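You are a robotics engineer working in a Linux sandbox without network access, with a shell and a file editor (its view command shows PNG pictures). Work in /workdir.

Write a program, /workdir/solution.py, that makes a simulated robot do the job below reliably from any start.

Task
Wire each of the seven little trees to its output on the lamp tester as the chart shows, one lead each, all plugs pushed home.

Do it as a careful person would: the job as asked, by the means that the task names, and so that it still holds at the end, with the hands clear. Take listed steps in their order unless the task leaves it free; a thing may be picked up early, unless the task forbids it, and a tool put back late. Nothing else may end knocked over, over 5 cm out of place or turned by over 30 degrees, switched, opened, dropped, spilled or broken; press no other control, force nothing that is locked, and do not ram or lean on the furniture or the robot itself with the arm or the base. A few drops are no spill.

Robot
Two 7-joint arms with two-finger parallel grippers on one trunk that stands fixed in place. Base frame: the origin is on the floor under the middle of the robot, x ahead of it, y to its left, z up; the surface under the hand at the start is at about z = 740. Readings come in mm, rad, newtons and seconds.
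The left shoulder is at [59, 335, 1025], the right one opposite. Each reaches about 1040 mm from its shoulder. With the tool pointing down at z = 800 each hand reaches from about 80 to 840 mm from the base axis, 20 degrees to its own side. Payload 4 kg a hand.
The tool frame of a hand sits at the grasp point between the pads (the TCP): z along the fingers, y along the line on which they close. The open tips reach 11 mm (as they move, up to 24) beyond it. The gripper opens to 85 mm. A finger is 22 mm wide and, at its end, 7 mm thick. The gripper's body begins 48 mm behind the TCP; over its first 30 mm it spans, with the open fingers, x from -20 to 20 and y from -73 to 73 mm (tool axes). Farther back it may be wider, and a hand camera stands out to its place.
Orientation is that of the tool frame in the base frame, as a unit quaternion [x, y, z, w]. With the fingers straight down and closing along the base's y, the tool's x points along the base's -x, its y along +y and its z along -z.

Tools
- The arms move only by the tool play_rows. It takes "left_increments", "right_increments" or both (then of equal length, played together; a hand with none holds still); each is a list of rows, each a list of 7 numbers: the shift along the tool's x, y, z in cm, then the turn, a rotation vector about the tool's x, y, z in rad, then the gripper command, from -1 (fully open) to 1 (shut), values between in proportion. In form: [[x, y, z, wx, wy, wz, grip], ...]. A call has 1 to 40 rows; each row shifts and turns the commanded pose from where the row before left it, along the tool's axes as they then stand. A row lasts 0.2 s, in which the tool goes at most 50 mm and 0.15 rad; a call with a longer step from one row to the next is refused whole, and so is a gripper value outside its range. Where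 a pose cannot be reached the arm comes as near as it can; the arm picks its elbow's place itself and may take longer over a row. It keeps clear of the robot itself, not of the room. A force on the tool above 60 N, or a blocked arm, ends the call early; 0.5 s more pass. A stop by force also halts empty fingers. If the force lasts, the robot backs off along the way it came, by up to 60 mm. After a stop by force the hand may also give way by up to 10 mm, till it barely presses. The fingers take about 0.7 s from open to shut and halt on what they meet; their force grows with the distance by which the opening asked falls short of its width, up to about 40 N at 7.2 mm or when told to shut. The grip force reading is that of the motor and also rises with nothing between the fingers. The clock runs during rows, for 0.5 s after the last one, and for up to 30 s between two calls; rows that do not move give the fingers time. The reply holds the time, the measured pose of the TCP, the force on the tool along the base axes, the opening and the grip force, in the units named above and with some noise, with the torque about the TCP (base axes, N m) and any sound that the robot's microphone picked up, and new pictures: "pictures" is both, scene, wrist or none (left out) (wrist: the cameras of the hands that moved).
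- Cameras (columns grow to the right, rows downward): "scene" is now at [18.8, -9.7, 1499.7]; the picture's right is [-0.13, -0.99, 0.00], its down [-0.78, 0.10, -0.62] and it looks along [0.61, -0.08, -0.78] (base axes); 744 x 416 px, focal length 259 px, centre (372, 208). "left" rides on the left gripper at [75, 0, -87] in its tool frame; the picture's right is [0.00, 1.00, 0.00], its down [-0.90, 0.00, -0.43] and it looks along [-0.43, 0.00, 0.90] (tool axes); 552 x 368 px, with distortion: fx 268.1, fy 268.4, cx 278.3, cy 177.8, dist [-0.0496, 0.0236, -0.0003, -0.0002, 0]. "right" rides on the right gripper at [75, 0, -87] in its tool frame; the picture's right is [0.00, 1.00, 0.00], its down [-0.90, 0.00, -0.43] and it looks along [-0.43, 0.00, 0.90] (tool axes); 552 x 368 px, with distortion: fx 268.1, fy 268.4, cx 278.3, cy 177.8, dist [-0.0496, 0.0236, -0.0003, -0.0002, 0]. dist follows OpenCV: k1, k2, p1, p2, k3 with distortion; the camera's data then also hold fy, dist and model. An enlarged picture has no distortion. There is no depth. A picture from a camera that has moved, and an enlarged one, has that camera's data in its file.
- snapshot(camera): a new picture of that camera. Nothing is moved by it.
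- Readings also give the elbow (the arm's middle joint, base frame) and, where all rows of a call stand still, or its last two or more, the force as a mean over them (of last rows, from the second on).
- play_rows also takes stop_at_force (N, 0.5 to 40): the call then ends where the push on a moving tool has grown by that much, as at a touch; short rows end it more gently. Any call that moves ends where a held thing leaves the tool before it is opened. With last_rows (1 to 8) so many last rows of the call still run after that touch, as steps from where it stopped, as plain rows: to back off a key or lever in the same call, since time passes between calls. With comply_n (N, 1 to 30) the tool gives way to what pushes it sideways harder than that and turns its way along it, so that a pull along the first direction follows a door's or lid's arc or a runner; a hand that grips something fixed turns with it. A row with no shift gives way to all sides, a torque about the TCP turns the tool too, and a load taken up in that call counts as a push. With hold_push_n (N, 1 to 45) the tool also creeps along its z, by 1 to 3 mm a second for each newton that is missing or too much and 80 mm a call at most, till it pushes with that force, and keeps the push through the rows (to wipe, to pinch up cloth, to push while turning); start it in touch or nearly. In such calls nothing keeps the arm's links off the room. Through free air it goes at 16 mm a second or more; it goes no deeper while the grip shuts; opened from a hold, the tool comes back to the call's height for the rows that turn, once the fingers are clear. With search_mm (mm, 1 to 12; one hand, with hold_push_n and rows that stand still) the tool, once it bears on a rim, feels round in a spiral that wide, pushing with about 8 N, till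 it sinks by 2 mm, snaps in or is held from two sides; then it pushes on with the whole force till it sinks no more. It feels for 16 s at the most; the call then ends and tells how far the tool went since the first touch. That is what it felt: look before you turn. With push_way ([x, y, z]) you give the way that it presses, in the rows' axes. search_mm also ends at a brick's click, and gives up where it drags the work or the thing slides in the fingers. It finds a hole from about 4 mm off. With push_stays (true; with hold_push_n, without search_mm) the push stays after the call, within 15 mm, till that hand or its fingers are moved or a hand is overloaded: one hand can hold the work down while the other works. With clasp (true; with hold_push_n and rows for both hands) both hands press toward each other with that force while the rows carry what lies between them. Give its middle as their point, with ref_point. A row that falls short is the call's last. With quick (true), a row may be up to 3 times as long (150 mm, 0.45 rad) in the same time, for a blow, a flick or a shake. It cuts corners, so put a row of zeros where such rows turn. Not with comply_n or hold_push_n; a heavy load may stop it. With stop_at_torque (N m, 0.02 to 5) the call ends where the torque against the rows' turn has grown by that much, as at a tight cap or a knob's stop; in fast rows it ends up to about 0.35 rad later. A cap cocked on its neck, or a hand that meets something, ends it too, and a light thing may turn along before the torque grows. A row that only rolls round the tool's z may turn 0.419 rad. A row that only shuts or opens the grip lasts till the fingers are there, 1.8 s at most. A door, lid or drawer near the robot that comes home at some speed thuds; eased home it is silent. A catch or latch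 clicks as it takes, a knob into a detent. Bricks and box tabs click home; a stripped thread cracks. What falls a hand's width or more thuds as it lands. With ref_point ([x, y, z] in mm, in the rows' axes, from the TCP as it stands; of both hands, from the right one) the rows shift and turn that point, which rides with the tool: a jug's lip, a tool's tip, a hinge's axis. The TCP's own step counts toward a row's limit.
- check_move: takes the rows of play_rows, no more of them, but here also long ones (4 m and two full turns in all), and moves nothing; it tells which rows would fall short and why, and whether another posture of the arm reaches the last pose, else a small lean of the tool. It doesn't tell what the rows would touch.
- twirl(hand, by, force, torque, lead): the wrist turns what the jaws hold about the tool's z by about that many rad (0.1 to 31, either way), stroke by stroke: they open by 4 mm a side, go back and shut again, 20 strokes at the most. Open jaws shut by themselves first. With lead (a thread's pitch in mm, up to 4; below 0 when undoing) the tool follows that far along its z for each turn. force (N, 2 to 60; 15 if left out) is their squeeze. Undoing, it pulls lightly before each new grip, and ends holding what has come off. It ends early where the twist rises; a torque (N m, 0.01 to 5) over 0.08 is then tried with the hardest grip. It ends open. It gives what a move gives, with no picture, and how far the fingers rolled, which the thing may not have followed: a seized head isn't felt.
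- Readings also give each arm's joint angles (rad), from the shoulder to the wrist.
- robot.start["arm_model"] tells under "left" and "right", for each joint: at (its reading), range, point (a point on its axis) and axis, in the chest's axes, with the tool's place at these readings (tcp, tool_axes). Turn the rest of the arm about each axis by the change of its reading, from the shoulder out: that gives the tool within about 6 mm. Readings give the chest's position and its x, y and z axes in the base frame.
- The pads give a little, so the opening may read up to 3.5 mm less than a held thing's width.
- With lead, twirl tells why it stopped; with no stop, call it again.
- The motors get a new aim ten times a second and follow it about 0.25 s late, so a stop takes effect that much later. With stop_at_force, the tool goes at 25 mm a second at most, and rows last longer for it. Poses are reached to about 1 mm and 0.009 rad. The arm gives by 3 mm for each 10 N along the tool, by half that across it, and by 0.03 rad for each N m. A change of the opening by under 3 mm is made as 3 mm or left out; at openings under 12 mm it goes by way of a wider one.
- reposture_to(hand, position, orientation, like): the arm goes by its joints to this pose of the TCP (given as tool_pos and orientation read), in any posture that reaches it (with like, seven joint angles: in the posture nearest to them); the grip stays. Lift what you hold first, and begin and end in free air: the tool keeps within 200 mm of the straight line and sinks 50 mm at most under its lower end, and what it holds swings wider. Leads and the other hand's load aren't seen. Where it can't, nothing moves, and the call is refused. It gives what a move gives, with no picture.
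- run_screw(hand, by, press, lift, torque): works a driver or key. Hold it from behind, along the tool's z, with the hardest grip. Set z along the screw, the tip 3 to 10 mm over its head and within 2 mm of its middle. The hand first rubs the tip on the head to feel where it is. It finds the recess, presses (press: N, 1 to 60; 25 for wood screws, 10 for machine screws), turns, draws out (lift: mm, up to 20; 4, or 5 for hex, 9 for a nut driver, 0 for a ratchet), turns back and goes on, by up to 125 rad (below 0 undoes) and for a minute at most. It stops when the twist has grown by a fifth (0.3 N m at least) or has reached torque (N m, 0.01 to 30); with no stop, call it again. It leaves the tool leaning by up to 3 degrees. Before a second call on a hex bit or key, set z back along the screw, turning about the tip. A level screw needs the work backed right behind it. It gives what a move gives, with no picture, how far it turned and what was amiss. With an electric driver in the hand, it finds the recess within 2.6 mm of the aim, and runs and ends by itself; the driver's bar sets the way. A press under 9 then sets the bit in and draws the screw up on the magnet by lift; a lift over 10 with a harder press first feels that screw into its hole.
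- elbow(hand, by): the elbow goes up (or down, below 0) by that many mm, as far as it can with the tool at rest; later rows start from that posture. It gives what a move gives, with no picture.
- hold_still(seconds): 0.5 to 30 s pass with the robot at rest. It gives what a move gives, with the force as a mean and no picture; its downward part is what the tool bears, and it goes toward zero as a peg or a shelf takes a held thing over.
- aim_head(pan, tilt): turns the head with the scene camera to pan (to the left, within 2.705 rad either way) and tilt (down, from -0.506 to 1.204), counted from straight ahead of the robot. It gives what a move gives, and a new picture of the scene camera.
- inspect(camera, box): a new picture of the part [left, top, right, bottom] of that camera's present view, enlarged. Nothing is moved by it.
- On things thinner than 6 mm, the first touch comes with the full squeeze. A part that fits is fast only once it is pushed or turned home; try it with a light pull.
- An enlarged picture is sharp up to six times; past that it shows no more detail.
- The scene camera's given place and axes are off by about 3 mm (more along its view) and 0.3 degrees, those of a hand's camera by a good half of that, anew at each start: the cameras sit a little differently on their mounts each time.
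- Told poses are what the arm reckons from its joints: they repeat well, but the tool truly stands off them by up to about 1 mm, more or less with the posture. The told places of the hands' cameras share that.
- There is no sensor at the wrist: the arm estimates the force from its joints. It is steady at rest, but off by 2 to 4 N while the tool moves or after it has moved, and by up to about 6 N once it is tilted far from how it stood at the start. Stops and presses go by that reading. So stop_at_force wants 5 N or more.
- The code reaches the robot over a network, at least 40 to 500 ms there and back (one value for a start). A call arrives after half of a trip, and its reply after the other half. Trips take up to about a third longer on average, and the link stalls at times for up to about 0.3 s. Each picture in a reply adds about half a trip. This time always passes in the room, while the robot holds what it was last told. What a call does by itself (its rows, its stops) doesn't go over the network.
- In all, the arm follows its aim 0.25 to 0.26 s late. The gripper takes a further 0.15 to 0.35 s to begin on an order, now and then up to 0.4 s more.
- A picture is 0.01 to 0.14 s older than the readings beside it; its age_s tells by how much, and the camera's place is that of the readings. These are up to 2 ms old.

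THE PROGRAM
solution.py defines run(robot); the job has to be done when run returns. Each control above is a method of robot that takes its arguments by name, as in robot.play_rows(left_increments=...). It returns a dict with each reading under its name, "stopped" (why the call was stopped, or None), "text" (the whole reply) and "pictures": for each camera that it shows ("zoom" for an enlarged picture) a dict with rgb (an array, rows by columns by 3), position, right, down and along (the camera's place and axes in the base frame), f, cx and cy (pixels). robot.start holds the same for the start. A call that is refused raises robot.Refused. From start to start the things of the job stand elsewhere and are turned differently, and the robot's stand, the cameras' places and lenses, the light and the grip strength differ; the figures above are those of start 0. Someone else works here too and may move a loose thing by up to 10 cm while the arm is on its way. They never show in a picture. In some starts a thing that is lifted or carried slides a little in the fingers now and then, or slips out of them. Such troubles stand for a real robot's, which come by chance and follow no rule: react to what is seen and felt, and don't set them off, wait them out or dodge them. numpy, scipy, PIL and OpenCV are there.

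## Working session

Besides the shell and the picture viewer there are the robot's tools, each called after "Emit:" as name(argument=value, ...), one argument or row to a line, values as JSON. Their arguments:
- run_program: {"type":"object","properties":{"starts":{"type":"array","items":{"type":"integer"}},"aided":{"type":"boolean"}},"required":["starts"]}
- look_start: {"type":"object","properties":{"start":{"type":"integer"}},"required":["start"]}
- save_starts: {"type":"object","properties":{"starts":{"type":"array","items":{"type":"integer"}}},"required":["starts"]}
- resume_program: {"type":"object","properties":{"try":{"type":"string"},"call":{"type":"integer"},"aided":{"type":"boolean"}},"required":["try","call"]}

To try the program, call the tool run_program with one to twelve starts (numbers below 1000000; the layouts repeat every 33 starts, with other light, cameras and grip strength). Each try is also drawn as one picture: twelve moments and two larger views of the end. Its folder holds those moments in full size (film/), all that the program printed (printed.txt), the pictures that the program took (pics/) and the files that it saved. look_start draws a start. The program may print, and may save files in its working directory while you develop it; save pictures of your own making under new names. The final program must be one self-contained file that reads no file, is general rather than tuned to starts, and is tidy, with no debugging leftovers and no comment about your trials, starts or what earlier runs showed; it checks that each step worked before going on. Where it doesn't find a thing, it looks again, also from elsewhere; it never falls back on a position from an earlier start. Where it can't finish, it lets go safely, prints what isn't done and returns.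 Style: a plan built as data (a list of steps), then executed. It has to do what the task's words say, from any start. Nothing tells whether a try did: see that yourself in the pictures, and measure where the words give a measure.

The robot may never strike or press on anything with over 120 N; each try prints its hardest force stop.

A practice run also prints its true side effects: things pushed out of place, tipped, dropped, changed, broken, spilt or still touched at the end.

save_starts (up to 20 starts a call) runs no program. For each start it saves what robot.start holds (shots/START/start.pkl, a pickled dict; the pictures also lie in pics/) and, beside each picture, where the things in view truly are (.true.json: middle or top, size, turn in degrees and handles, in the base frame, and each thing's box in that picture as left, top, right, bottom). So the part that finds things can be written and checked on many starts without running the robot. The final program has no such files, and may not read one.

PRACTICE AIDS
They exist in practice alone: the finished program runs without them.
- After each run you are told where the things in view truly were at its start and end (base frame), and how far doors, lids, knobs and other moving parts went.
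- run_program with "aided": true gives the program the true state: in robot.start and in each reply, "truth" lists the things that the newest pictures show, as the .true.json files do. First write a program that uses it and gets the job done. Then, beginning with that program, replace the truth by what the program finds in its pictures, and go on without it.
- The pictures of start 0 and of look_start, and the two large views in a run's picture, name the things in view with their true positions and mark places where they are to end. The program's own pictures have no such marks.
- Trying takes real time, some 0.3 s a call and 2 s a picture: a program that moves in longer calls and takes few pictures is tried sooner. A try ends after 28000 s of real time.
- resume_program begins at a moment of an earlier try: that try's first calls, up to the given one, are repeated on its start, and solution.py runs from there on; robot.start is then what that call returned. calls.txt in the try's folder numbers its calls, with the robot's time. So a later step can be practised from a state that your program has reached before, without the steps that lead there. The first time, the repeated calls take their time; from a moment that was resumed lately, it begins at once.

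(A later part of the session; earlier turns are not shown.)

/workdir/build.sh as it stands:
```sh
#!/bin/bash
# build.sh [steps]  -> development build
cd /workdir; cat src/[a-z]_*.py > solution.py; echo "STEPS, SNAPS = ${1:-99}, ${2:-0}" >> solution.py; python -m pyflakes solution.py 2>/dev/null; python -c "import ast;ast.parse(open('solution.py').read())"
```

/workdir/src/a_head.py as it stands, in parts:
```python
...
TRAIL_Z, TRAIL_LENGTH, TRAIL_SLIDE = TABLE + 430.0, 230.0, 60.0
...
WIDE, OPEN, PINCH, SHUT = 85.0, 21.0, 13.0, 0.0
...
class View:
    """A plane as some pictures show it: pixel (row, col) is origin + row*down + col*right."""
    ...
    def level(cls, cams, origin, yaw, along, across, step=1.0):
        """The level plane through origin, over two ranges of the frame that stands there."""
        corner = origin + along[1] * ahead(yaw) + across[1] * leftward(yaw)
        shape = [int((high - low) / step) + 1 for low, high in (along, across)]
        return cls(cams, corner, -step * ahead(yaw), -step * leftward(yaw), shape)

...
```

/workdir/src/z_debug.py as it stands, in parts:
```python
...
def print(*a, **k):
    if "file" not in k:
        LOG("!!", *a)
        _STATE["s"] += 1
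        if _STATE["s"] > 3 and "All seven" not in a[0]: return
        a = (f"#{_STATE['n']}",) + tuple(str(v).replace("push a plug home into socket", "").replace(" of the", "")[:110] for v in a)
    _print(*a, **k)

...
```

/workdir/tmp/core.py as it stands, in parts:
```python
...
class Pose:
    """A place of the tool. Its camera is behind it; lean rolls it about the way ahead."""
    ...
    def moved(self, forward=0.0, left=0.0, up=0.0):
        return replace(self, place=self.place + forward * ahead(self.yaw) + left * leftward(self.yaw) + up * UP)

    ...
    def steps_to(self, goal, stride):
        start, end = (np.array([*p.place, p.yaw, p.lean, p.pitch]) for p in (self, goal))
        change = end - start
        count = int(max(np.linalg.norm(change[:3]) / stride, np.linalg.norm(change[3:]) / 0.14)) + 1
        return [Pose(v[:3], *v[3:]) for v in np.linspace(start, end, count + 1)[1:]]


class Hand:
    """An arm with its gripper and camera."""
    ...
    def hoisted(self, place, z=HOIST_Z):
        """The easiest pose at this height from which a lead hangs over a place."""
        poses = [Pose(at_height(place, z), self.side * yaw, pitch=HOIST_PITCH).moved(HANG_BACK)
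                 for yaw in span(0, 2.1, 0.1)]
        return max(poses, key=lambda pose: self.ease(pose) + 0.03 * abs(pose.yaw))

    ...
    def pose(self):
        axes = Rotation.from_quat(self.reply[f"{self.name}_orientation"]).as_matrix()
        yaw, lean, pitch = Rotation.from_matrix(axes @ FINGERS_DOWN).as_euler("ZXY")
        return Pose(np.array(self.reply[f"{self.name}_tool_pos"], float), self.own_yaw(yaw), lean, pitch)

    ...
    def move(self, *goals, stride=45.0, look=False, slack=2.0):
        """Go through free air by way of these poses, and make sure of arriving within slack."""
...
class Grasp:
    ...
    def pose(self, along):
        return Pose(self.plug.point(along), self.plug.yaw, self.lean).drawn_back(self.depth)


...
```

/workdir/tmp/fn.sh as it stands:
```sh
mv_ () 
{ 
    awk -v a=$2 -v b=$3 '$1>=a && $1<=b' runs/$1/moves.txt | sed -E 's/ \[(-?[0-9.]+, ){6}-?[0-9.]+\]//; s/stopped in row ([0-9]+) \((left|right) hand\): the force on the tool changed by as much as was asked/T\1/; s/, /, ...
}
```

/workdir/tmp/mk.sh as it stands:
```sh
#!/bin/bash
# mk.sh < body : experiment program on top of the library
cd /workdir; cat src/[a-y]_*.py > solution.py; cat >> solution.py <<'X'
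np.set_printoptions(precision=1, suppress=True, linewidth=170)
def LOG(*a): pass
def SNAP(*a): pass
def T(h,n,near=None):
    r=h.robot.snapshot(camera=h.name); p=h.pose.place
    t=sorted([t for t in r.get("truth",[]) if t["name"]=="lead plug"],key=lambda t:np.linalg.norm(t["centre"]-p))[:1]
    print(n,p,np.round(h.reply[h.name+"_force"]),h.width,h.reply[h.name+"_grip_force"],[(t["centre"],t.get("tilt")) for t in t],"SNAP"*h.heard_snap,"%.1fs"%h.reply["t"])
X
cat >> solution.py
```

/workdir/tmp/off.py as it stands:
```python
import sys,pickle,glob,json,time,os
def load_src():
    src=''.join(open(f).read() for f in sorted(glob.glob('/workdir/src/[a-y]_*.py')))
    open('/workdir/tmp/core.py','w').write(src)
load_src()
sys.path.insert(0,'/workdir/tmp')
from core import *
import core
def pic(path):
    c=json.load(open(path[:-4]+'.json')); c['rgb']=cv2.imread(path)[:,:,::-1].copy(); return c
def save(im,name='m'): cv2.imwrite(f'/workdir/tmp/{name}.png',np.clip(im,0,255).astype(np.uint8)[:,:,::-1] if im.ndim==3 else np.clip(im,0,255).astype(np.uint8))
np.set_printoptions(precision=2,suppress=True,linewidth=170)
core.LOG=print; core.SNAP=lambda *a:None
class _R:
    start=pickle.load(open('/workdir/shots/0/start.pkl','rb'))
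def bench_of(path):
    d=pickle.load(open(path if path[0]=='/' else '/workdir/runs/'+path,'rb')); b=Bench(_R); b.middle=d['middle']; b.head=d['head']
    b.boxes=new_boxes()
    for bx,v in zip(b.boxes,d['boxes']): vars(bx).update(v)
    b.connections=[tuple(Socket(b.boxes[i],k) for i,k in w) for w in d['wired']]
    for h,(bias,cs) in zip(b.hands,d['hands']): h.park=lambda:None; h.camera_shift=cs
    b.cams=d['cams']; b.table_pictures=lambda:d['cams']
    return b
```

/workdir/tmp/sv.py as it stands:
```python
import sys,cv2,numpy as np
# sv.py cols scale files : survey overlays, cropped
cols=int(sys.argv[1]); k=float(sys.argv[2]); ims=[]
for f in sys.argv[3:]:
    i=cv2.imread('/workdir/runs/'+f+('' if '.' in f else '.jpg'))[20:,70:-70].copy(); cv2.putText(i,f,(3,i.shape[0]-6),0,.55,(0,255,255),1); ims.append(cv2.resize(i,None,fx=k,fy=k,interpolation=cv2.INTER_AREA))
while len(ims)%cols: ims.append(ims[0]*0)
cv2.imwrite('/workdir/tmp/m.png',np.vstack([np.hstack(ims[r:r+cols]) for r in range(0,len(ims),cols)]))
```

```bash
cd /workdir; . tmp/fn.sh; python tmp/sum.py 019; mv_ 019_start9 130 150; echo; mv_ 019_start7 138 215 170
```

```text
019_start1 389s St-10 Sl-10 Ss-10 | #30 o6 hov(-1,7) P(11,-1) L(-5,0,-0.2) P(12,-0) | #64 o4 PF(11,-1) press#86 press#95 press#104 press#114 press#123 press#132 press#141 X X X X X X X X X X X X 

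019_start12 1198s St-13 Sl-1 Sl-13 Ss-6 Ss-15 | #43 o6 PF(8,0) press#65 press#74 L(44,3,-0.2) | #94 o4 L(-12,-41,0.2) | #127 o2 L(22,-19,-0.2) PF(7,1) press#164 press#173 press#182 press#191 press#200 press#209 | #214 o1 P(9,0) L(3,0,-0.2) PF(9,0) press#251 | #256 o3 L(36,40,0.4) c30 | #291 o5 P(9,0) L(68,-1,0.5) PF(7,0) press#328 press#337 press#346 | #351 o7(c90) touch6 !!#354 the fingers came down on something | #358 o7(c90) touch7 !!#362 the fingers came down on something free#366 tug#366 pinch#372 free#378 | #394 o7 L(30,47,0.2) !!#427 All seven trees are wired. 

019_start18 585s St-9 Sl-4 Sl-10 Ss-6 | #36 o6 L(19,18,-0.2) c30 | #72 o4 L(4,-5,-0.3) sure19 | #105 o2 PF(-6,-1) PF(-0,4) | #125 o2 L(20,-21,-0.3) | #158 o1(c10) PF(4,1) press#181 !!#186 the cord cannot be pinched anywhere !!#188 the cord cannot be pinched anywhere !!#190 the cord cannot be pinched anywhere !!#192 the cord cannot be pinched anywhere !!#194 the cord cannot be pinched anywhere !!#196 the cord cannot be pinched anywhere !!#198 the cord cannot be pinched anywhere !!#200 the cord cannot be pinched anywhere X X X X X X X 

019_start5 438s St-5 Sl-7 Ss19 Ss-4 | #37 o6 !!#47 the left hand fell short of its aim | #54 o6 !!#64 the left hand fell short of its aim | #71 o6 !!#82 the left hand fell short of its aim | #89 o6 !!#99 the left hand fell short of its aim | #106 o6 !!#116 the left hand fell short of its aim | #123 o6 !!#134 the left hand fell short of its aim | #141 o6(c50) !!#151 the left hand fell short of its aim | #158 o6 !!#160 the left hand fell short of its aim X X X X X X X X X X X X X X 

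019_start6 1004s St8 St-10 Sl-0 Sl-12 Ss4 Ss-8 | #51 o6 PF(10,-1) press#73 press#82 L(-18,-40,-0.6) c80 hov(-5,-2) P(10,-0) | #104 o4 P(11,-0) L(23,-16,-0.4) sure15 P(9,-0) | #137 o2 P(11,-0) reposture#153 L(40,-26,-0.2) PF(8,-0) press#176 | #181 o1 P(11,-0) L(15,-5,-0.2) PF(9,-1) press#219 | #224 o3 PF(6,0) press#246 press#256 press#265 press#274 L(19,10,0.3) | #294 o5 L(-5,-1,0.2) | #327 o7 PF(7,0) press#349 L(13,-5,0.1) !!#369 All seven trees are wired. 

019_start7 767s St-12 Sl-11 Ss5 Ss-14 | #37 o6(c20) L(-24,-42,-0.0) | #71 o4 L(13,-12,-0.4) | #105 o2 L(25,-46,-0.2) sure23 | #138 o1 !!#146 the lead is caught or has slipped St-20 St-20 St-3 St-16 Sl-8 | #189 o1(c90) touch3 !!#198 the lead is caught or has slipped St5 St-15 Sl-9 | #227 o1(c80) St-16 X X X X X X X 

019_start8 150s St-1 Sl7 Sl-2 Ss-1 | #36 o6(c10) hov(8,-3) L(28,-8,-0.3) sure22 NOGRASP free#55 !!#55 the cord cannot be pinched anywhere NOGRASP free#57 !!#57 the cord cannot be pinched anywhere NOGRASP free#59 !!#59 the cord cannot be pinched anywhere NOGRASP free#61 !!#61 the cord cannot be pinched anywhere NOGRASP free#63 !!#63 the cord cannot be pinched anywhere NOGRASP free#65 !!#65 the cord cannot be pinched anywhere NOGRASP free#67 !!#67 the cord cannot be pinched anywhere NOGRASP free#69 !!#69 the cord cannot be pinched anywhere X X X X X X X X X X X X X 

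019_start9 470s St-12 Sl-11 Ss6 Ss-12 | #37 o6 PF(4,-1) press#60 L(-31,-1,-0.1) | #80 o4 L(6,-26,-0.2) | #114 o2 PF(4,-2) | #133 o2 P(10,-0) tug#152 pinch#157 tug#163 pinch#169 !!#175 the cord cannot be pinched anywhere !!#177 the cord cannot be pinched anywhere !!#179 the cord cannot be pinched anywhere !!#181 the cord cannot be pinched anywhere !!#183 the cord cannot be pinched anywhere !!#185 the cord cannot be pinched anywhere X X X X X X X X X 

130 356.2 l 7 [592.2,-1.8,945.4] [0.2,-0.2,2.0] 21.3 
131 359.7 l 14 [395.1,480.4,989.1] [-0.2,-0.9,0.8] 21.3 
134 364.4 l 9 [519.7,376.1,849.7] [1.5,-2.0,1.1] 21.3 
135 366.1 l 5 [521.8,392.3,780.8] [0.0,-0.4,1.5] 21.3 
136 367.8 l 5 [521.3,392.0,764.5] [0.7,0.7,1.6] 21.3 T5
137 369.0 l 3 [521.8,390.8,765.7] [-0.2,0.3,0.7] 21.3 
138 370.6 l 2 [521.8,390.8,765.6] [-0.1,0.3,0.6] 13.5 
139 372.6 l 7 [522.3,391.6,818.5] [0.4,-1.7,0.3] 13.5 
140 391.4 l 33 [525.3,407.6,1269.3] [1.5,0.7,2.3] 13.5 
141 393.6 l 8 [488.6,479.1,1270.3] [2.5,0.9,3.8] 13.5 
142 397.7 l 17 [536.9,252.5,1169.7] [0.6,1.3,2.5] 13.5 
143 402.3 l 20 [581.2,1.3,817.9] [0.7,0.6,-0.3] 13.5 
144 403.9 l 5 [581.2,1.2,787.7] [-0.7,-2.1,0.4] 13.5 
145 405.8 l 6 [604.8,1.0,788.3] [-1.1,-1.7,1.3] 13.5 
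146 413.2 l 34 [632.7,0.5,787.2] [-35.0,6.9,10.3] 13.5  heard: snap
147 415.3 l 2 [632.8,0.6,787.2] [1.0,-0.8,-1.9] 21.3 
148 417.3 l 7 [612.8,3.7,950.3] [0.2,-0.3,1.1] 21.3 
149 418.5 l 3 [595.0,-0.3,950.2] [0.0,-2.0,-0.5] 21.3 
150 421.9 l 14 [395.1,480.3,990.8] [0.2,-0.7,0.1] 21.3 

139 424.9 l 11 [499.9,240.8,849.3] [1.4,-0.5,0.9] 21.3 
140 427.1 l 5 [493.0,256.5,781.6] [2.4,0.2,1.5] 21.3 
141 429.4 l 6 [492.5,256.5,764.0] [2.1,0.7,1.9] 21.3 T6
142 430.9 l 3 [492.6,257.8,765.1] [1.4,0.0,0.2] 21.3 
143 432.7 l 2 [492.7,257.8,765.1] [2.4,0.8,0.2] 13.7 
144 435.0 l 7 [491.6,256.6,817.3] [2.6,-0.5,0.1] 13.7 
145 447.1 l 33 [495.3,259.3,1082.8] [0.6,-3.1,-1.7] 13.7 T21
146 450.4 l 12 [490.9,257.3,817.3] [1.3,0.4,1.4] 13.7 
147 452.7 l 3 [491.0,257.4,790.2] [1.2,0.2,0.4] 13.7 
148 454.8 l 6 [491.7,258.0,765.1] [1.4,0.6,1.3] 13.7 
149 456.4 l 2 [491.5,258.2,765.1] [1.4,0.2,1.5] 21.6 
150 458.7 l 7 [451.1,257.9,950.0] [2.1,0.4,0.7] 21.3 
151 461.3 l 8 [395.9,479.9,990.2] [2.3,0.1,0.3] 21.3 
154 471.2 r 18 [547.0,-22.0,798.3] [0.1,-0.1,-1.6] 85.1 
155 475.0 r 29 [578.9,-21.9,797.9] [1.1,-0.9,-2.4] 85.1 T14
156 476.6 r 3 [553.9,-22.5,798.8] [0.1,0.4,-2.9] 85.1 
157 478.9 r 7 [501.3,-22.2,949.8] [-0.4,-1.9,-0.5] 85.1 
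158 482.6 r 14 [395.8,-480.3,989.8] [0.9,-1.3,-2.2] 85.1 
161 490.4 r 18 [556.9,-26.8,799.3] [0.3,-0.3,-3.1] 85.1 
162 492.0 r 3 [559.3,-28.2,798.6] [0.0,0.1,-2.4] 85.1 
163 495.4 r 27 [585.5,-28.1,798.8] [-0.1,-0.9,-1.0] 85.1 T12
164 497.0 r 3 [560.9,-28.8,799.2] [0.6,-0.9,-1.4] 85.1 
165 499.3 r 7 [508.2,-28.9,950.1] [0.0,-0.2,-3.3] 85.1 
166 503.0 r 14 [395.9,-479.9,990.8] [0.3,0.5,-2.5] 85.1 
169 510.7 r 18 [567.6,-30.6,798.1] [-1.1,1.0,-1.4] 85.1 
170 515.1 r 26 [607.8,-30.6,797.7] [-0.4,-0.4,-1.9] 85.1 T17
171 516.7 r 3 [582.5,-31.3,799.1] [-0.2,-1.2,-3.1] 85.1 
172 519.0 r 7 [529.3,-31.7,950.1] [0.0,-0.7,-1.0] 85.1 
173 522.8 r 14 [394.0,-479.9,989.3] [-0.5,-0.6,-1.5] 85.1 
176 531.2 r 18 [590.7,-38.6,798.6] [0.5,-0.3,-1.5] 85.1 
177 534.2 r 24 [610.3,-39.0,799.2] [-0.9,-0.3,-3.5] 85.1 T10
178 535.8 r 3 [585.3,-39.0,798.6] [-0.3,-0.6,-2.9] 85.1 
179 538.1 r 7 [532.0,-39.6,949.6] [-1.9,-1.3,-3.7] 85.1 
180 541.8 r 14 [395.3,-480.3,989.2] [1.4,-0.6,0.0] 85.1 
183 550.8 l 18 [609.2,237.0,783.5] [1.1,0.7,1.9] 85.1 
184 554.1 l 23 [634.2,236.1,784.0] [0.2,-0.2,1.0] 85.1 T12
185 556.5 l 3 [609.2,235.8,783.8] [0.7,1.5,1.2] 85.1 
186 558.9 l 7 [552.5,236.2,950.3] [1.1,0.2,1.2] 85.1 
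187 562.6 l 14 [394.4,479.7,989.7] [1.1,0.5,0.7] 85.1 
190 572.5 l 11 [495.7,253.9,849.0] [2.1,0.7,0.3] 20.4 
191 574.7 l 5 [499.8,270.7,784.8] [1.2,0.1,0.6] 20.4 
192 576.9 l 6 [499.7,269.9,767.4] [0.2,1.2,3.2] 20.7 T6
193 578.5 l 3 [498.7,270.2,767.3] [1.2,1.2,0.9] 20.4 
194 580.2 l 2 [498.7,270.1,767.6] [1.2,1.1,1.2] 13.7 
195 582.9 l 8 [492.6,243.0,820.6] [1.9,0.6,0.3] 13.7 
196 595.2 l 33 [497.7,246.0,1093.0] [1.5,-1.7,-1.5] 13.7 T21
197 598.5 l 12 [492.9,245.6,821.2] [-0.4,1.8,0.4] 13.7 
198 600.1 l 3 [492.4,242.9,820.4] [0.2,0.4,0.5] 13.7 
199 601.6 l 3 [492.4,242.7,790.4] [1.3,0.6,0.2] 13.7 
200 604.0 l 6 [491.8,242.8,769.4] [0.3,1.0,4.5] 13.7 T6
201 605.8 l 2 [492.7,242.9,768.8] [2.2,0.4,0.3] 20.4 
202 608.1 l 7 [451.7,242.4,950.2] [1.6,0.6,0.9] 20.4 
203 610.7 l 8 [394.8,480.4,989.8] [1.7,-0.1,0.4] 20.4 
206 621.1 r 18 [561.5,-17.8,798.0] [-1.2,0.1,-0.1] 85.1 
207 626.6 r 28 [613.1,-17.3,797.2] [-0.3,0.2,-2.0] 85.1 T23
208 628.1 r 3 [588.2,-17.2,798.0] [2.0,-1.9,-1.6] 85.1 
209 630.5 r 7 [535.4,-17.1,949.8] [-0.6,-0.2,-0.7] 85.1 
210 634.2 r 14 [394.3,-479.8,991.3] [-0.2,-0.7,-1.5] 85.1 
213 642.1 r 18 [590.7,-28.5,796.1] [-0.5,0.6,-1.5] 85.1 
214 643.6 r 3 [590.7,-28.0,799.0] [-0.5,0.8,-0.9] 85.1 
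215 646.9 r 25 [612.9,-28.1,799.0] [1.6,-0.5,0.7] 85.1 T12
```

Emit:
resume_program(
  try="runs/019_start9",
  call=141,
  aided=true,
)

```text
start 9: the program ran to its end; ended at 412 s after 28 calls; force stops 0; side effects: lamp lead b is still touched; picture: runs/021_start9/film.png
truly, at the start (base frame, mm): test lead middle [432.0, 42.0, 743.0]; lead plug middle [440.0, 286.0, 747.0], turned 178.0 degrees; lead plug middle [427.0, -202.0, 747.0], turned -1.0 degrees; test lead middle [436.0, -148.0, 743.0]; lead plug middle [443.0, 96.0, 747.0], turned -179.0 degrees; lead plug middle [430.0, -392.0, 747.0], turned -1.0 degrees; test lead middle [551.0, -30.0, 743.0]; lead plug middle [559.0, 214.0, 747.0], turned -2.0 degrees; lead plug middle [541.0, -274.0, 747.0], turned 177.0 degrees; test lead middle [508.0, -113.0, 743.0]; lead plug middle [510.0, 131.0, 747.0], turned 0.0 degrees; lead plug middle [504.0, -357.0, 747.0], turned 179.0 degrees; test lead middle [535.0, 83.0, 742.0]; lead plug middle [540.0, 327.0, 747.0], turned 178.0 degrees; lead plug middle [532.0, -161.0, 747.0], turned 0.0 degrees; test lead middle [585.0, -179.0, 743.0]
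truly, at the end (base frame, mm): test lead middle [433.0, 43.0, 742.0]; lead plug middle [439.0, 287.0, 747.0], turned 4.0 degrees; lead plug middle [426.0, -201.0, 747.0], turned 167.0 degrees; test lead middle [436.0, -148.0, 742.0]; lead plug middle [442.0, 96.0, 747.0], turned 83.0 degrees; lead plug middle [429.0, -392.0, 747.0], turned 6.0 degrees; test lead middle [538.0, 91.0, 755.0]; lead plug middle [637.0, -74.0, 770.0], turned -89.0 degrees; lead plug middle [637.0, 249.0, 770.0], turned 93.0 degrees; test lead middle [509.0, -112.0, 742.0]; lead plug middle [513.0, 132.0, 747.0], turned 179.0 degrees; lead plug middle [505.0, -356.0, 747.0], turned 1.0 degrees; test lead middle [526.0, -8.0, 752.0]; lead plug middle [637.0, -150.0, 770.0], turned -89.0 degrees; lead plug middle [637.0, 125.0, 770.0], turned 92.0 degrees; test lead middle [486.0, 467.0, 1032.0]
411.7 [ 488.5  478.7 1270.3] [[],[],[],[],[],[],[],[],[],[],[],[],[],[]]
```

```bash
cd /workdir; ./build.sh; ls runs/021_start9 runs/021_start9/pics | head -60; grep -n "#13[0-9]\|#14[0-9]\|#15" runs/019_start9/log.txt | cut -c1-250
```

```text
runs/021_start9:
calls.txt
film
film.png
pics
printed.txt
solution.py

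runs/021_start9/pics:
177_scene.json
177_scene.png
179_scene.json
179_scene.png
181_scene.json
181_scene.png
183_scene.json
183_scene.png
185_scene.json
185_scene.png
187_scene.json
187_scene.png
189_scene.json
189_scene.png
191_scene.json
191_scene.png
193_scene.json
193_scene.png
195_scene.json
195_scene.png
197_scene.json
197_scene.png
199_scene.json
199_scene.png
201_scene.json
201_scene.png
203_scene.json
203_scene.png
42:#133 360s survey 14 ([650.1, -73.6], 0.0) ([650.1, 218.1], 0.0) ([649.7, -341.2], -0.1) rings 0.63
43:#133 360s first socket 2 of the tester left [525.55 401.78 747.  ] 1.48 -10.0 0 0.0 to [500. 405. 765.] 1.76
44:#134 364s hover [-0.01 -0.2 ] 0.0 False
45:#136 368s touch 0.5 False
46:#144 404s rings [0.02 0.66 0.04] [-0.5 -1.   0. ]
47:#146 413s push True [10.04 -0.16] -0.8 lean -0.0 cam -1.12
48:#152 422s survey 13 ([650.1, -73.6], -0.3) ([650.1, 218.1], 0.0) ([649.7, -341.2], -0.1) rings 0.22
49:#152 422s tug left [462.66  26.32 765.  ] [536.52  13.26 765.  ]
50:#157 434s pinch 1.6 [458.9  23.6 766. ]
```

View /workdir/runs/021_start9/film.png

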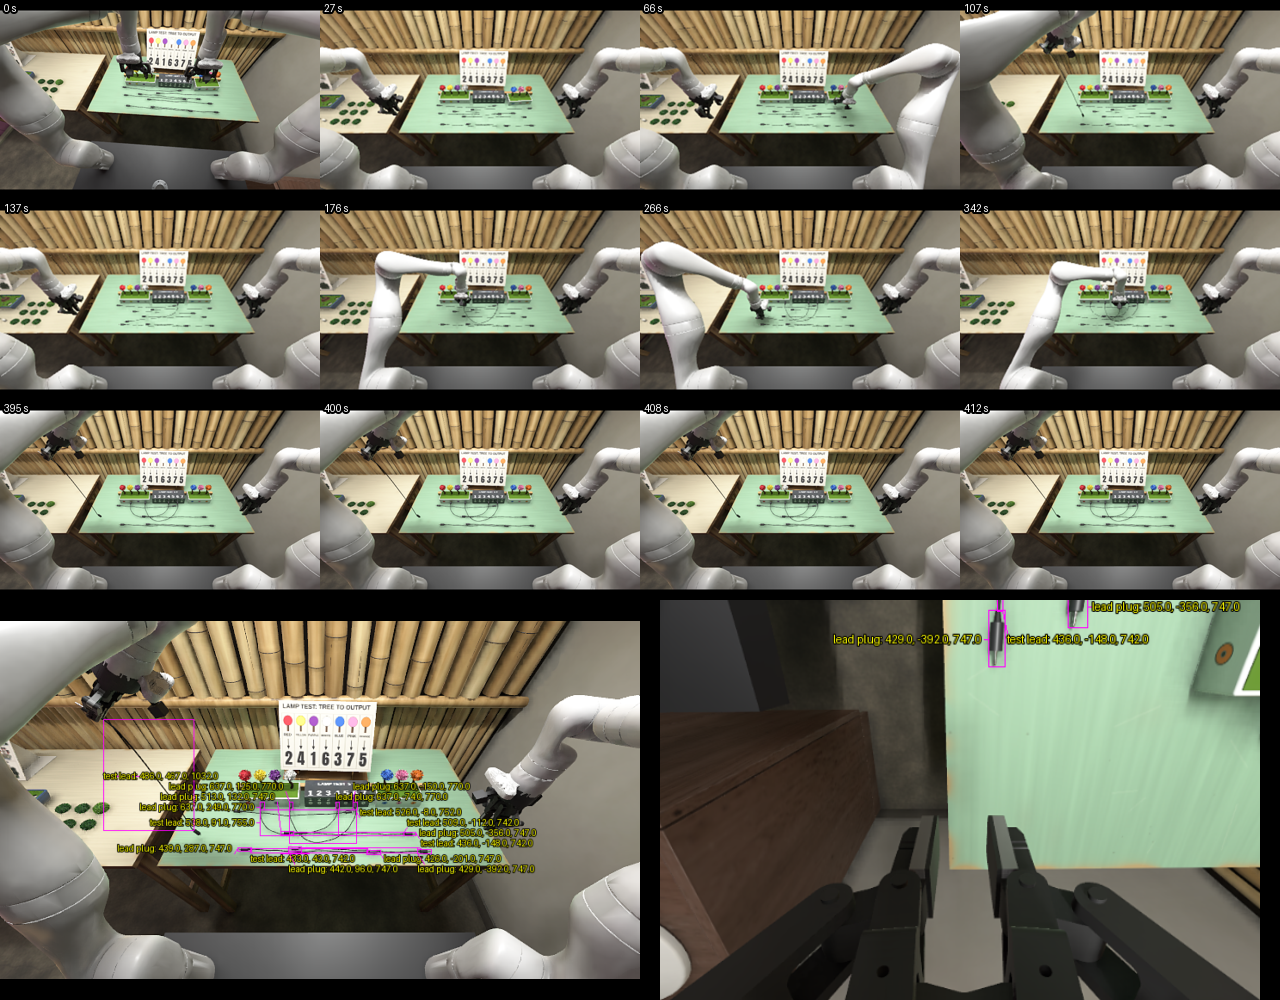

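```bash
cd /workdir; python - <<'E'
import cv2,glob,numpy as np
fs=sorted(glob.glob('runs/021_start9/pics/*.png'))
ims=[cv2.resize(cv2.imread(f)[170:290,170:290],None,fx=1.6,fy=1.6,interpolation=cv2.INTER_CUBIC) for f in fs]
cv2.imwrite('tmp/m.png',np.vstack([np.hstack(ims[:7]),np.hstack(ims[7:])]))
E
tail -32 runs/021_start9/calls.txt | cut -c1-60 | head -12
```

```text
138 370.6 s play_rows
139 372.6 s play_rows
140 391.4 s play_rows
141 393.6 s play_rows
142 393.8 s snapshot
143 394.9 s hold_still
144 395.1 s snapshot
145 396.2 s hold_still
146 396.3 s snapshot
147 397.5 s hold_still
148 397.6 s snapshot
149 398.8 s hold_still
```

View /workdir/tmp/m.png

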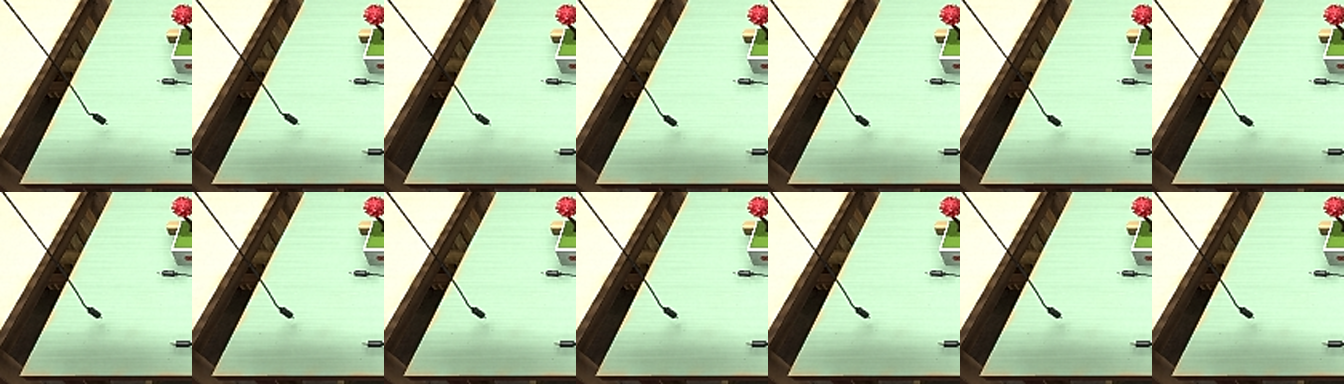

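```bash
cd /workdir; tmp/mk.sh <<'E'
def run(robot):
    h=Hand(robot,"left"); h.opening=SHUT
    def look():
        r=robot.snapshot(camera="scene")
        t=[(t["centre"],t.get("turn_deg",t.get("turn"))) for t in r["truth"] if t["name"]=="lead plug" and t["centre"][1]>290]
        print("%.1f"%h.reply["t"],h.pose.place,round(h.pose.yaw,2),t)
    landing=Pose(np.array([500.,405,765]),1.76); td=landing.moved(TRAIL_SLIDE)
    look()
    h.move(h.hoisted(td.moved(-TRAIL_LENGTH).place, TRAIL_Z), stride=18, slack=10)
    look()
    goal=Pose(np.array([581.2,1.3,818]),0.)
    start=h.pose
    for p in start.steps_to(goal,100):
        h.move(p,stride=28,slack=10); look()
E
```

```text
(no output)
```

Emit:
resume_program(
  try="runs/019_start9",
  call=141,
  aided=true,
)

```text
start 9: the program ran to its end; ended at 416 s after 25 calls; force stops 0; side effects: lamp lead b is still touched; picture: runs/022_start9/film.png
truly, at the start (base frame, mm): test lead middle [432.0, 42.0, 743.0]; lead plug middle [440.0, 286.0, 747.0], turned 178.0 degrees; lead plug middle [427.0, -202.0, 747.0], turned -1.0 degrees; test lead middle [436.0, -148.0, 743.0]; lead plug middle [443.0, 96.0, 747.0], turned -179.0 degrees; lead plug middle [430.0, -392.0, 747.0], turned -1.0 degrees; test lead middle [551.0, -30.0, 743.0]; lead plug middle [559.0, 214.0, 747.0], turned -2.0 degrees; lead plug middle [541.0, -274.0, 747.0], turned 177.0 degrees; test lead middle [508.0, -113.0, 743.0]; lead plug middle [510.0, 131.0, 747.0], turned 0.0 degrees; lead plug middle [504.0, -357.0, 747.0], turned 179.0 degrees; test lead middle [535.0, 83.0, 742.0]; lead plug middle [540.0, 327.0, 747.0], turned 178.0 degrees; lead plug middle [532.0, -161.0, 747.0], turned 0.0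 degrees; test lead middle [585.0, -179.0, 743.0]
truly, at the end (base frame, mm): test lead middle [433.0, 43.0, 742.0]; lead plug middle [439.0, 287.0, 747.0], turned 4.0 degrees; lead plug middle [426.0, -201.0, 747.0], turned 167.0 degrees; test lead middle [436.0, -148.0, 742.0]; lead plug middle [441.0, 96.0, 747.0], turned 0.0 degrees; lead plug middle [428.0, -392.0, 747.0], turned 175.0 degrees; test lead middle [538.0, 91.0, 755.0]; lead plug middle [637.0, -74.0, 770.0], turned -89.0 degrees; lead plug middle [637.0, 249.0, 770.0], turned 93.0 degrees; test lead middle [509.0, -112.0, 742.0]; lead plug middle [513.0, 132.0, 747.0], turned 179.0 degrees; lead plug middle [505.0, -356.0, 747.0], turned 1.0 degrees; test lead middle [526.0, -8.0, 752.0]; lead plug middle [637.0, -150.0, 770.0], turned -89.0 degrees; lead plug middle [637.0, 125.0, 770.0], turned 92.0 degrees; test lead middle [476.0, 72.0, 760.0]
393.6 [ 488.4  478.8 1270.3] 1.59 []
397.8 [ 538.1  253.2 1168.9] 1.21 []
399.4 [ 541.2  229.6 1137.5] 1.09 []
401.0 [ 546.4  208.4 1105. ] 0.98 []
402.6 [ 549.9  183.8 1072.8] 0.88 []
404.2 [ 553.9  161.9 1041.8] 0.76 []
405.8 [ 557.4  138.8 1008.8] 0.66 []
407.4 [561.5 115.7 977.7] 0.55 []
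409.0 [564.9  93.3 945.5] 0.44 []
410.6 [570.   70.3 913.5] 0.32 []
412.1 [573.4  46.7 882. ] 0.22 []
413.7 [577.   24.3 850.3] 0.11 []
415.3 [581.2   1.1 817.9] 0.01 []
```

```bash
cd /workdir; ./build.sh; python - <<'E'
import cv2,glob,numpy as np
fs=sorted(glob.glob('runs/022_start9/pics/*.png'))
print(len(fs))
ims=[cv2.resize(cv2.imread(f)[150:310,170:400],None,fx=1.4,fy=1.4,interpolation=cv2.INTER_CUBIC) for f in fs[:12]]
cv2.imwrite('tmp/m.png',np.vstack([np.hstack(ims[k:k+4]) for k in (0,4,8)]))
E
```

```text
13
```

View /workdir/tmp/m.png

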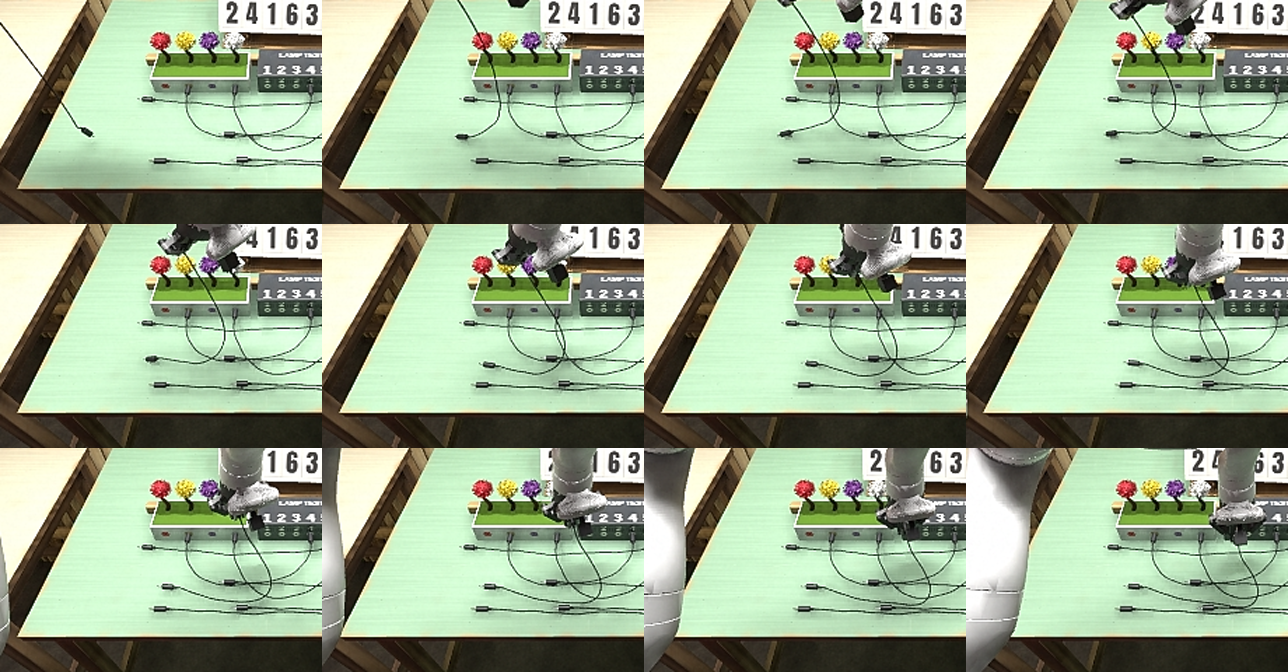

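```bash
cd /workdir; ls runs/019_start7/*.jpg | tr '\n' ' '; python tmp/sv.py 2 0.62 019_start9/sv114 019_start9/sv133 019_start9/sv152 019_start7/sv105 019_start7/sv138 019_start7/sv153 019_start7/sv189 019_start7/sv205
```

```text
runs/019_start7/sv008.jpg runs/019_start7/sv016.jpg runs/019_start7/sv023.jpg runs/019_start7/sv030.jpg runs/019_start7/sv037.jpg runs/019_start7/sv056.jpg runs/019_start7/sv071.jpg runs/019_start7/sv090.jpg runs/019_start7/sv105.jpg runs/019_start7/sv123.jpg runs/019_start7/sv138.jpg runs/019_start7/sv153.jpg runs/019_start7/sv160.jpg runs/019_start7/sv168.jpg runs/019_start7/sv175.jpg runs/019_start7/sv182.jpg runs/019_start7/sv189.jpg runs/019_start7/sv205.jpg runs/019_start7/sv212.jpg runs/019_start7/sv220.jpg runs/019_start7/sv227.jpg runs/019_start7/sv248.jpg 
```

View /workdir/tmp/m.png

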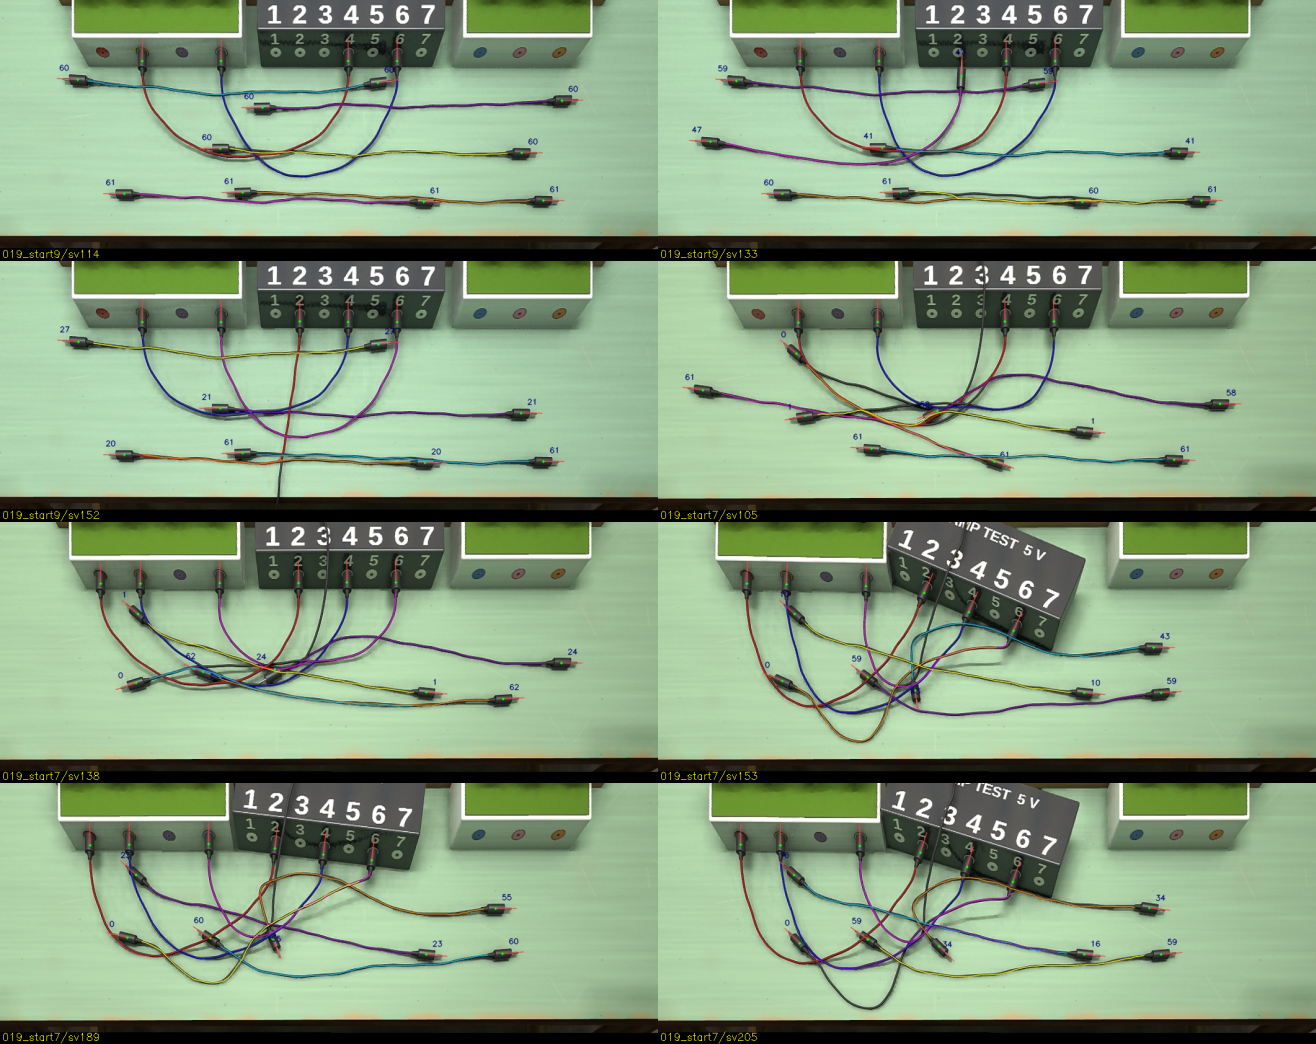

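```bash
cd /workdir; python tmp/sv.py 2 0.62 019_start7/sv037 019_start7/sv056 019_start7/sv071 019_start7/sv090; . tmp/fn.sh; mv_ 019_start7 71 86 150; grep -n "first\|second" runs/019_start7/log.txt | cut -c1-200 | head -7
```

```text
72 205.7 l 14 [579.6,134.9,850.3] [1.4,-0.1,1.0] 21.3 
73 207.9 l 5 [579.3,150.6,781.2] [0.5,0.8,1.5] 21.3 
74 210.2 l 6 [579.5,150.1,764.1] [1.3,0.0,2.3] 21.6 T6
75 211.7 l 3 [579.6,150.1,765.0] [1.8,0.2,1.2] 21.3 
76 213.4 l 2 [579.6,150.1,765.0] [1.7,0.2,1.4] 13.7 
77 215.8 l 7 [579.4,150.5,817.8] [1.6,1.9,0.1] 13.7 
78 234.9 l 33 [590.6,161.3,1270.1] [-0.3,1.8,1.5] 13.7 
79 240.2 l 22 [480.3,403.3,1269.6] [0.4,0.6,1.7] 13.7 
80 244.6 l 17 [534.3,177.2,1169.3] [-0.5,1.2,2.7] 13.7 
81 249.6 l 20 [582.6,-74.2,818.9] [0.3,0.5,0.4] 13.7 
82 251.5 l 5 [583.2,-74.5,787.7] [0.8,1.6,0.7] 13.7 
83 253.9 l 6 [606.4,-73.7,788.2] [0.1,0.7,0.9] 13.7 
84 261.6 l 34 [628.5,-74.1,787.4] [-34.5,4.9,7.3] 13.7  heard: snap
85 263.3 l 2 [632.6,-77.1,786.5] [-38.1,7.4,8.7] 19.6 
86 265.9 l 7 [615.8,-68.6,951.3] [1.9,0.7,1.0] 21.3 
11:#37 89s first socket 6 of the tester left [609.05 346.25 747.  ] 1.59 -10.0 -0.2 20.0 to [490.25 255.   765.  ] 1.78
17:#56 159s second socket 4 of the long trough [465.8  212.55 747.  ] 1.74 42.55 ('left', -10.0, 0, 0)
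23:#71 198s first socket 4 of the tester left [584.25 160.25 747.  ] 1.48 -10.0 0 0.0 to [490.25 330.   765.  ] 1.78
29:#90 272s second socket 2 of the long trough [503.25 317.55 747.  ] 1.42 30.9 ('left', -10.0, 0, 0)
35:#105 311s first socket 2 of the tester left [545.7  411.65 747.  ] 1.42 -10.0 0 0.0 to [500.25 405.   765.  ] 1.75
41:#123 377s second socket 1 of the long trough [525.55 358.55 747.  ] 1.59 23.53 ('left', -10.0, 0, 0)
47:#138 417s first socket 1 of the tester left [494.55 265.1  747.  ] 1.87 -10.0 0 0.0 to [500.25 450.   765.  ] 1.75
```

View /workdir/tmp/m.png

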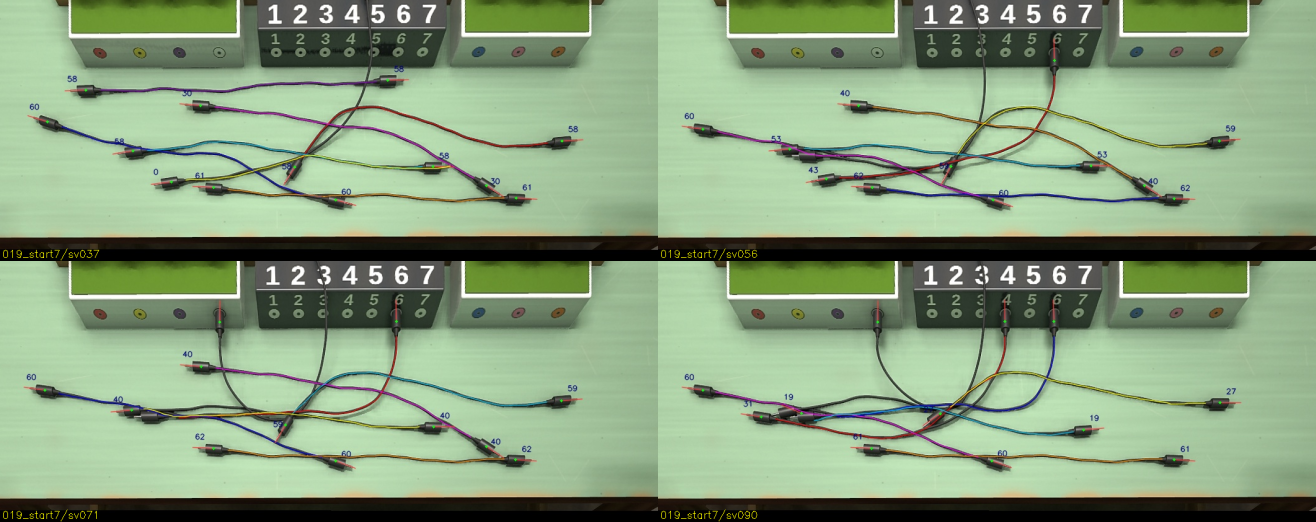

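```bash
cd /workdir; ls shots; ls runs/019_start7/pics | head -12; python - <<'E'
import json,glob
for s in range(0,20):
    try: t=json.load(open(glob.glob(f'shots/{s}/pics/*scene.true.json')[0]))
    except Exception as e: print(s,e); continue
    t=t if isinstance(t,list) else t.get('things',t)
    pl=[x for x in t if x['name']=='lead plug']
    c=lambda x:x.get('centre',x.get('middle'))
    face=[c(x) for x in t if 'tester' in x['name']]
    print(s,len(pl),face,[c(x) for x in pl if c(x)[2]>749 or c(x)[0]>face[0][0]-60])
E
```

```text
0
1
10
11
12
13
14
15
16
17
18
19
2
3
33
34
35
36
37
38
39
4
40
41
42
43
44
45
46
47
48
49
5
50
51
52
6
7
8
9
000_left.json
000_left.png
000_right.json
000_right.png
000_scene.json
000_scene.png
004_scene.json
004_scene.png
005_zoom.json
005_zoom.png
006_zoom.json
006_zoom.pngTraceback (most recent call last):
  File "<stdin>", line 9, in <module>
IndexError: list index out of range
```

```bash
cd /workdir; ls shots/7 shots/7/pics; python - <<'E'
import json,glob
t=json.load(open(glob.glob(f'shots/7/pics/*scene.true.json')[0]))
print(str(t)[:700])
import cv2,numpy as np
a=[cv2.imread(f'runs/019_start7/pics/00{k}_zoom.png') for k in (5,6,7)]
print([x.shape for x in a])
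h=max(x.shape[0] for x in a)
cv2.imwrite('tmp/m.png',np.hstack([cv2.resize(x,None,fx=400/x.shape[0],fy=400/x.shape[0]) for x in a]))
E
```

```text
shots/7:
pics
start.pkl

shots/7/pics:
000_left.json
000_left.png
000_left.true.json
000_right.json
000_right.png
000_right.true.json
000_scene.json
000_scene.png
000_scene.true.json
{'time_s': 0.0, 'things': [{'name': 'test lead', 'centre': [499.0, 169.0, 743.0], 'corners': [[549.0, 383.0, 747.0], [549.0, 383.0, 747.0], [432.0, -38.0, 748.0], [432.0, -38.0, 748.0]], 'top_z': 748.0, 'box': [250, 218, 386, 254]}, {'name': 'lead plug', 'centre': [556.0, 405.0, 747.0], 'size': [14.0, 14.0, 50.0], 'yaw': -18.0, 'tilt': 90, 'foot_top_z': [739.0, 755.0], 'box': [237, 214, 250, 220]}, {'name': 'lead plug', 'centre': [428.0, -61.0, 747.0], 'size': [14.0, 14.0, 50.0], 'yaw': 176.0, 'tilt': 89, 'foot_top_z': [739.0, 756.0], 'box': [386, 251, 404, 258]}, {'name': 'test lead', 'centre': [439.0, -104.0, 742.0], 'corners': [[448.0, 116.0, 747.0], [448.0, 116.0, 747.0], [433.0, -325.0,
[(416, 744, 3), (416, 744, 3), (416, 744, 3)]
```

View /workdir/tmp/m.png

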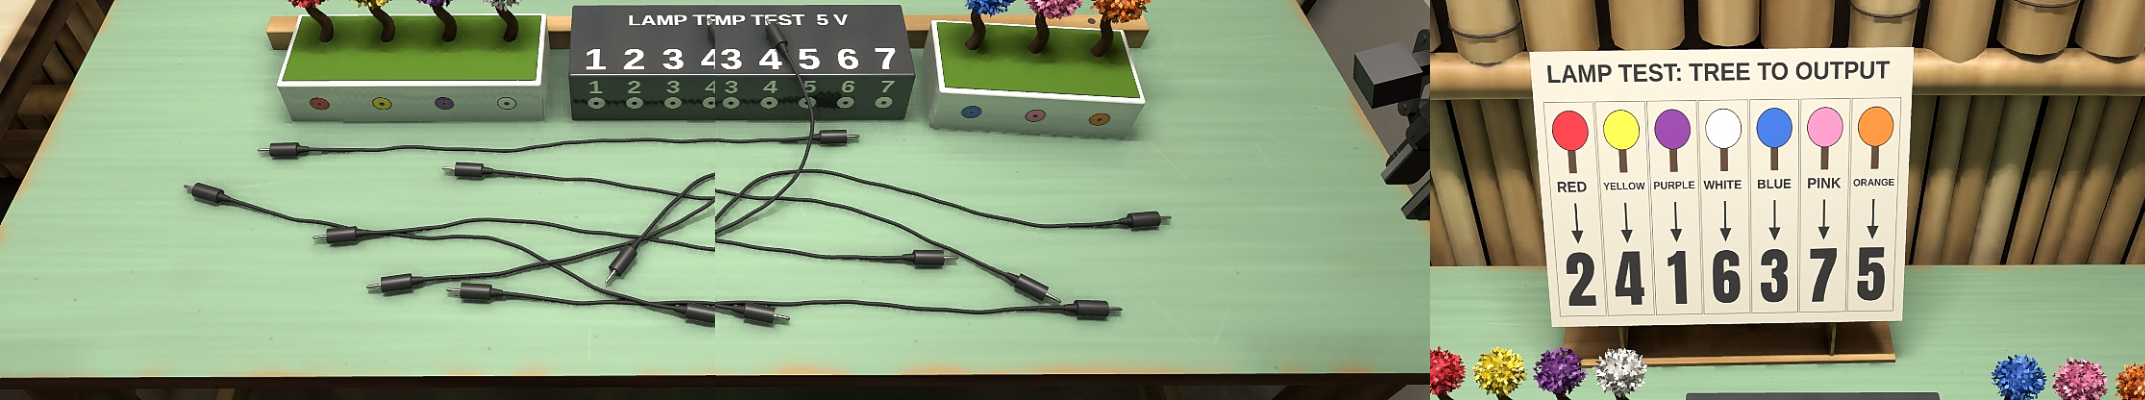

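```bash
cd /workdir; python - <<'E'
import json,glob
for s in range(0,20):
    seen={}
    for ss in (s,s+33):
      for f in glob.glob(f'shots/{ss}/pics/*.true.json'):
        for x in json.load(open(f))['things']:
            seen[(x['name'],tuple(round(v/15) for v in x['centre']))]=x
    L=[x for x in seen.values() if x['name']=='test lead']; P=[x for x in seen.values() if x['name']=='lead plug']
    B=[(x['name'][:8],x['centre'][:2]) for x in seen.values() if 'lamp' in x['name'] or 'tester' in x['name']]
    print(s,len(L),len(P),B[:1],'high leads',[(x['top_z'],x['corners'][0],x['corners'][2]) for x in L if x['top_z']>756],'high plugs',[x['centre'] for x in P if x['centre'][2]>750])
E
```

```text
0 6 10 [] high leads [] high plugs []
1 6 10 [] high leads [] high plugs []
2 6 10 [] high leads [] high plugs []
3 6 10 [] high leads [] high plugs []
4 6 10 [] high leads [] high plugs []
5 6 10 [] high leads [] high plugs []
6 6 10 [] high leads [] high plugs []
7 6 10 [] high leads [(817.0, [673.0, -92.0, 817.0], [462.0, 188.0, 747.0])] high plugs [[694.0, -85.0, 817.0]]
8 6 10 [] high leads [] high plugs []
9 6 10 [] high leads [] high plugs []
10 7 10 [] high leads [] high plugs []
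11 6 10 [] high leads [] high plugs []
12 6 10 [] high leads [] high plugs []
13 6 10 [] high leads [] high plugs []
14 6 10 [] high leads [] high plugs []
15 6 10 [] high leads [] high plugs []
16 6 10 [] high leads [] high plugs []
17 6 10 [] high leads [] high plugs []
18 6 10 [] high leads [] high plugs []
19 6 10 [] high leads [] high plugs []
```

```bash
cd /workdir; python - <<'E'
import json,glob,cv2,numpy as np,sys
sys.path.insert(0,'tmp')
from off import *
ims=[]
for s in (10,11,14,15,16,17,19,13):
    c=pic(f'shots/{s}/pics/000_scene.png')
    v=View.level([c],np.array([0,0,760.]),0.,(300,830),(-600,600),1.85)
    im=np.ascontiguousarray(v.rgb.clip(0,255).astype(np.uint8)); cv2.putText(im,str(s),(5,25),0,.8,(255,0,0),2); ims.append(im)
save(np.vstack([np.hstack(ims[k:k+2]) for k in range(0,8,2)]))
E
```

```text
(no output)
```

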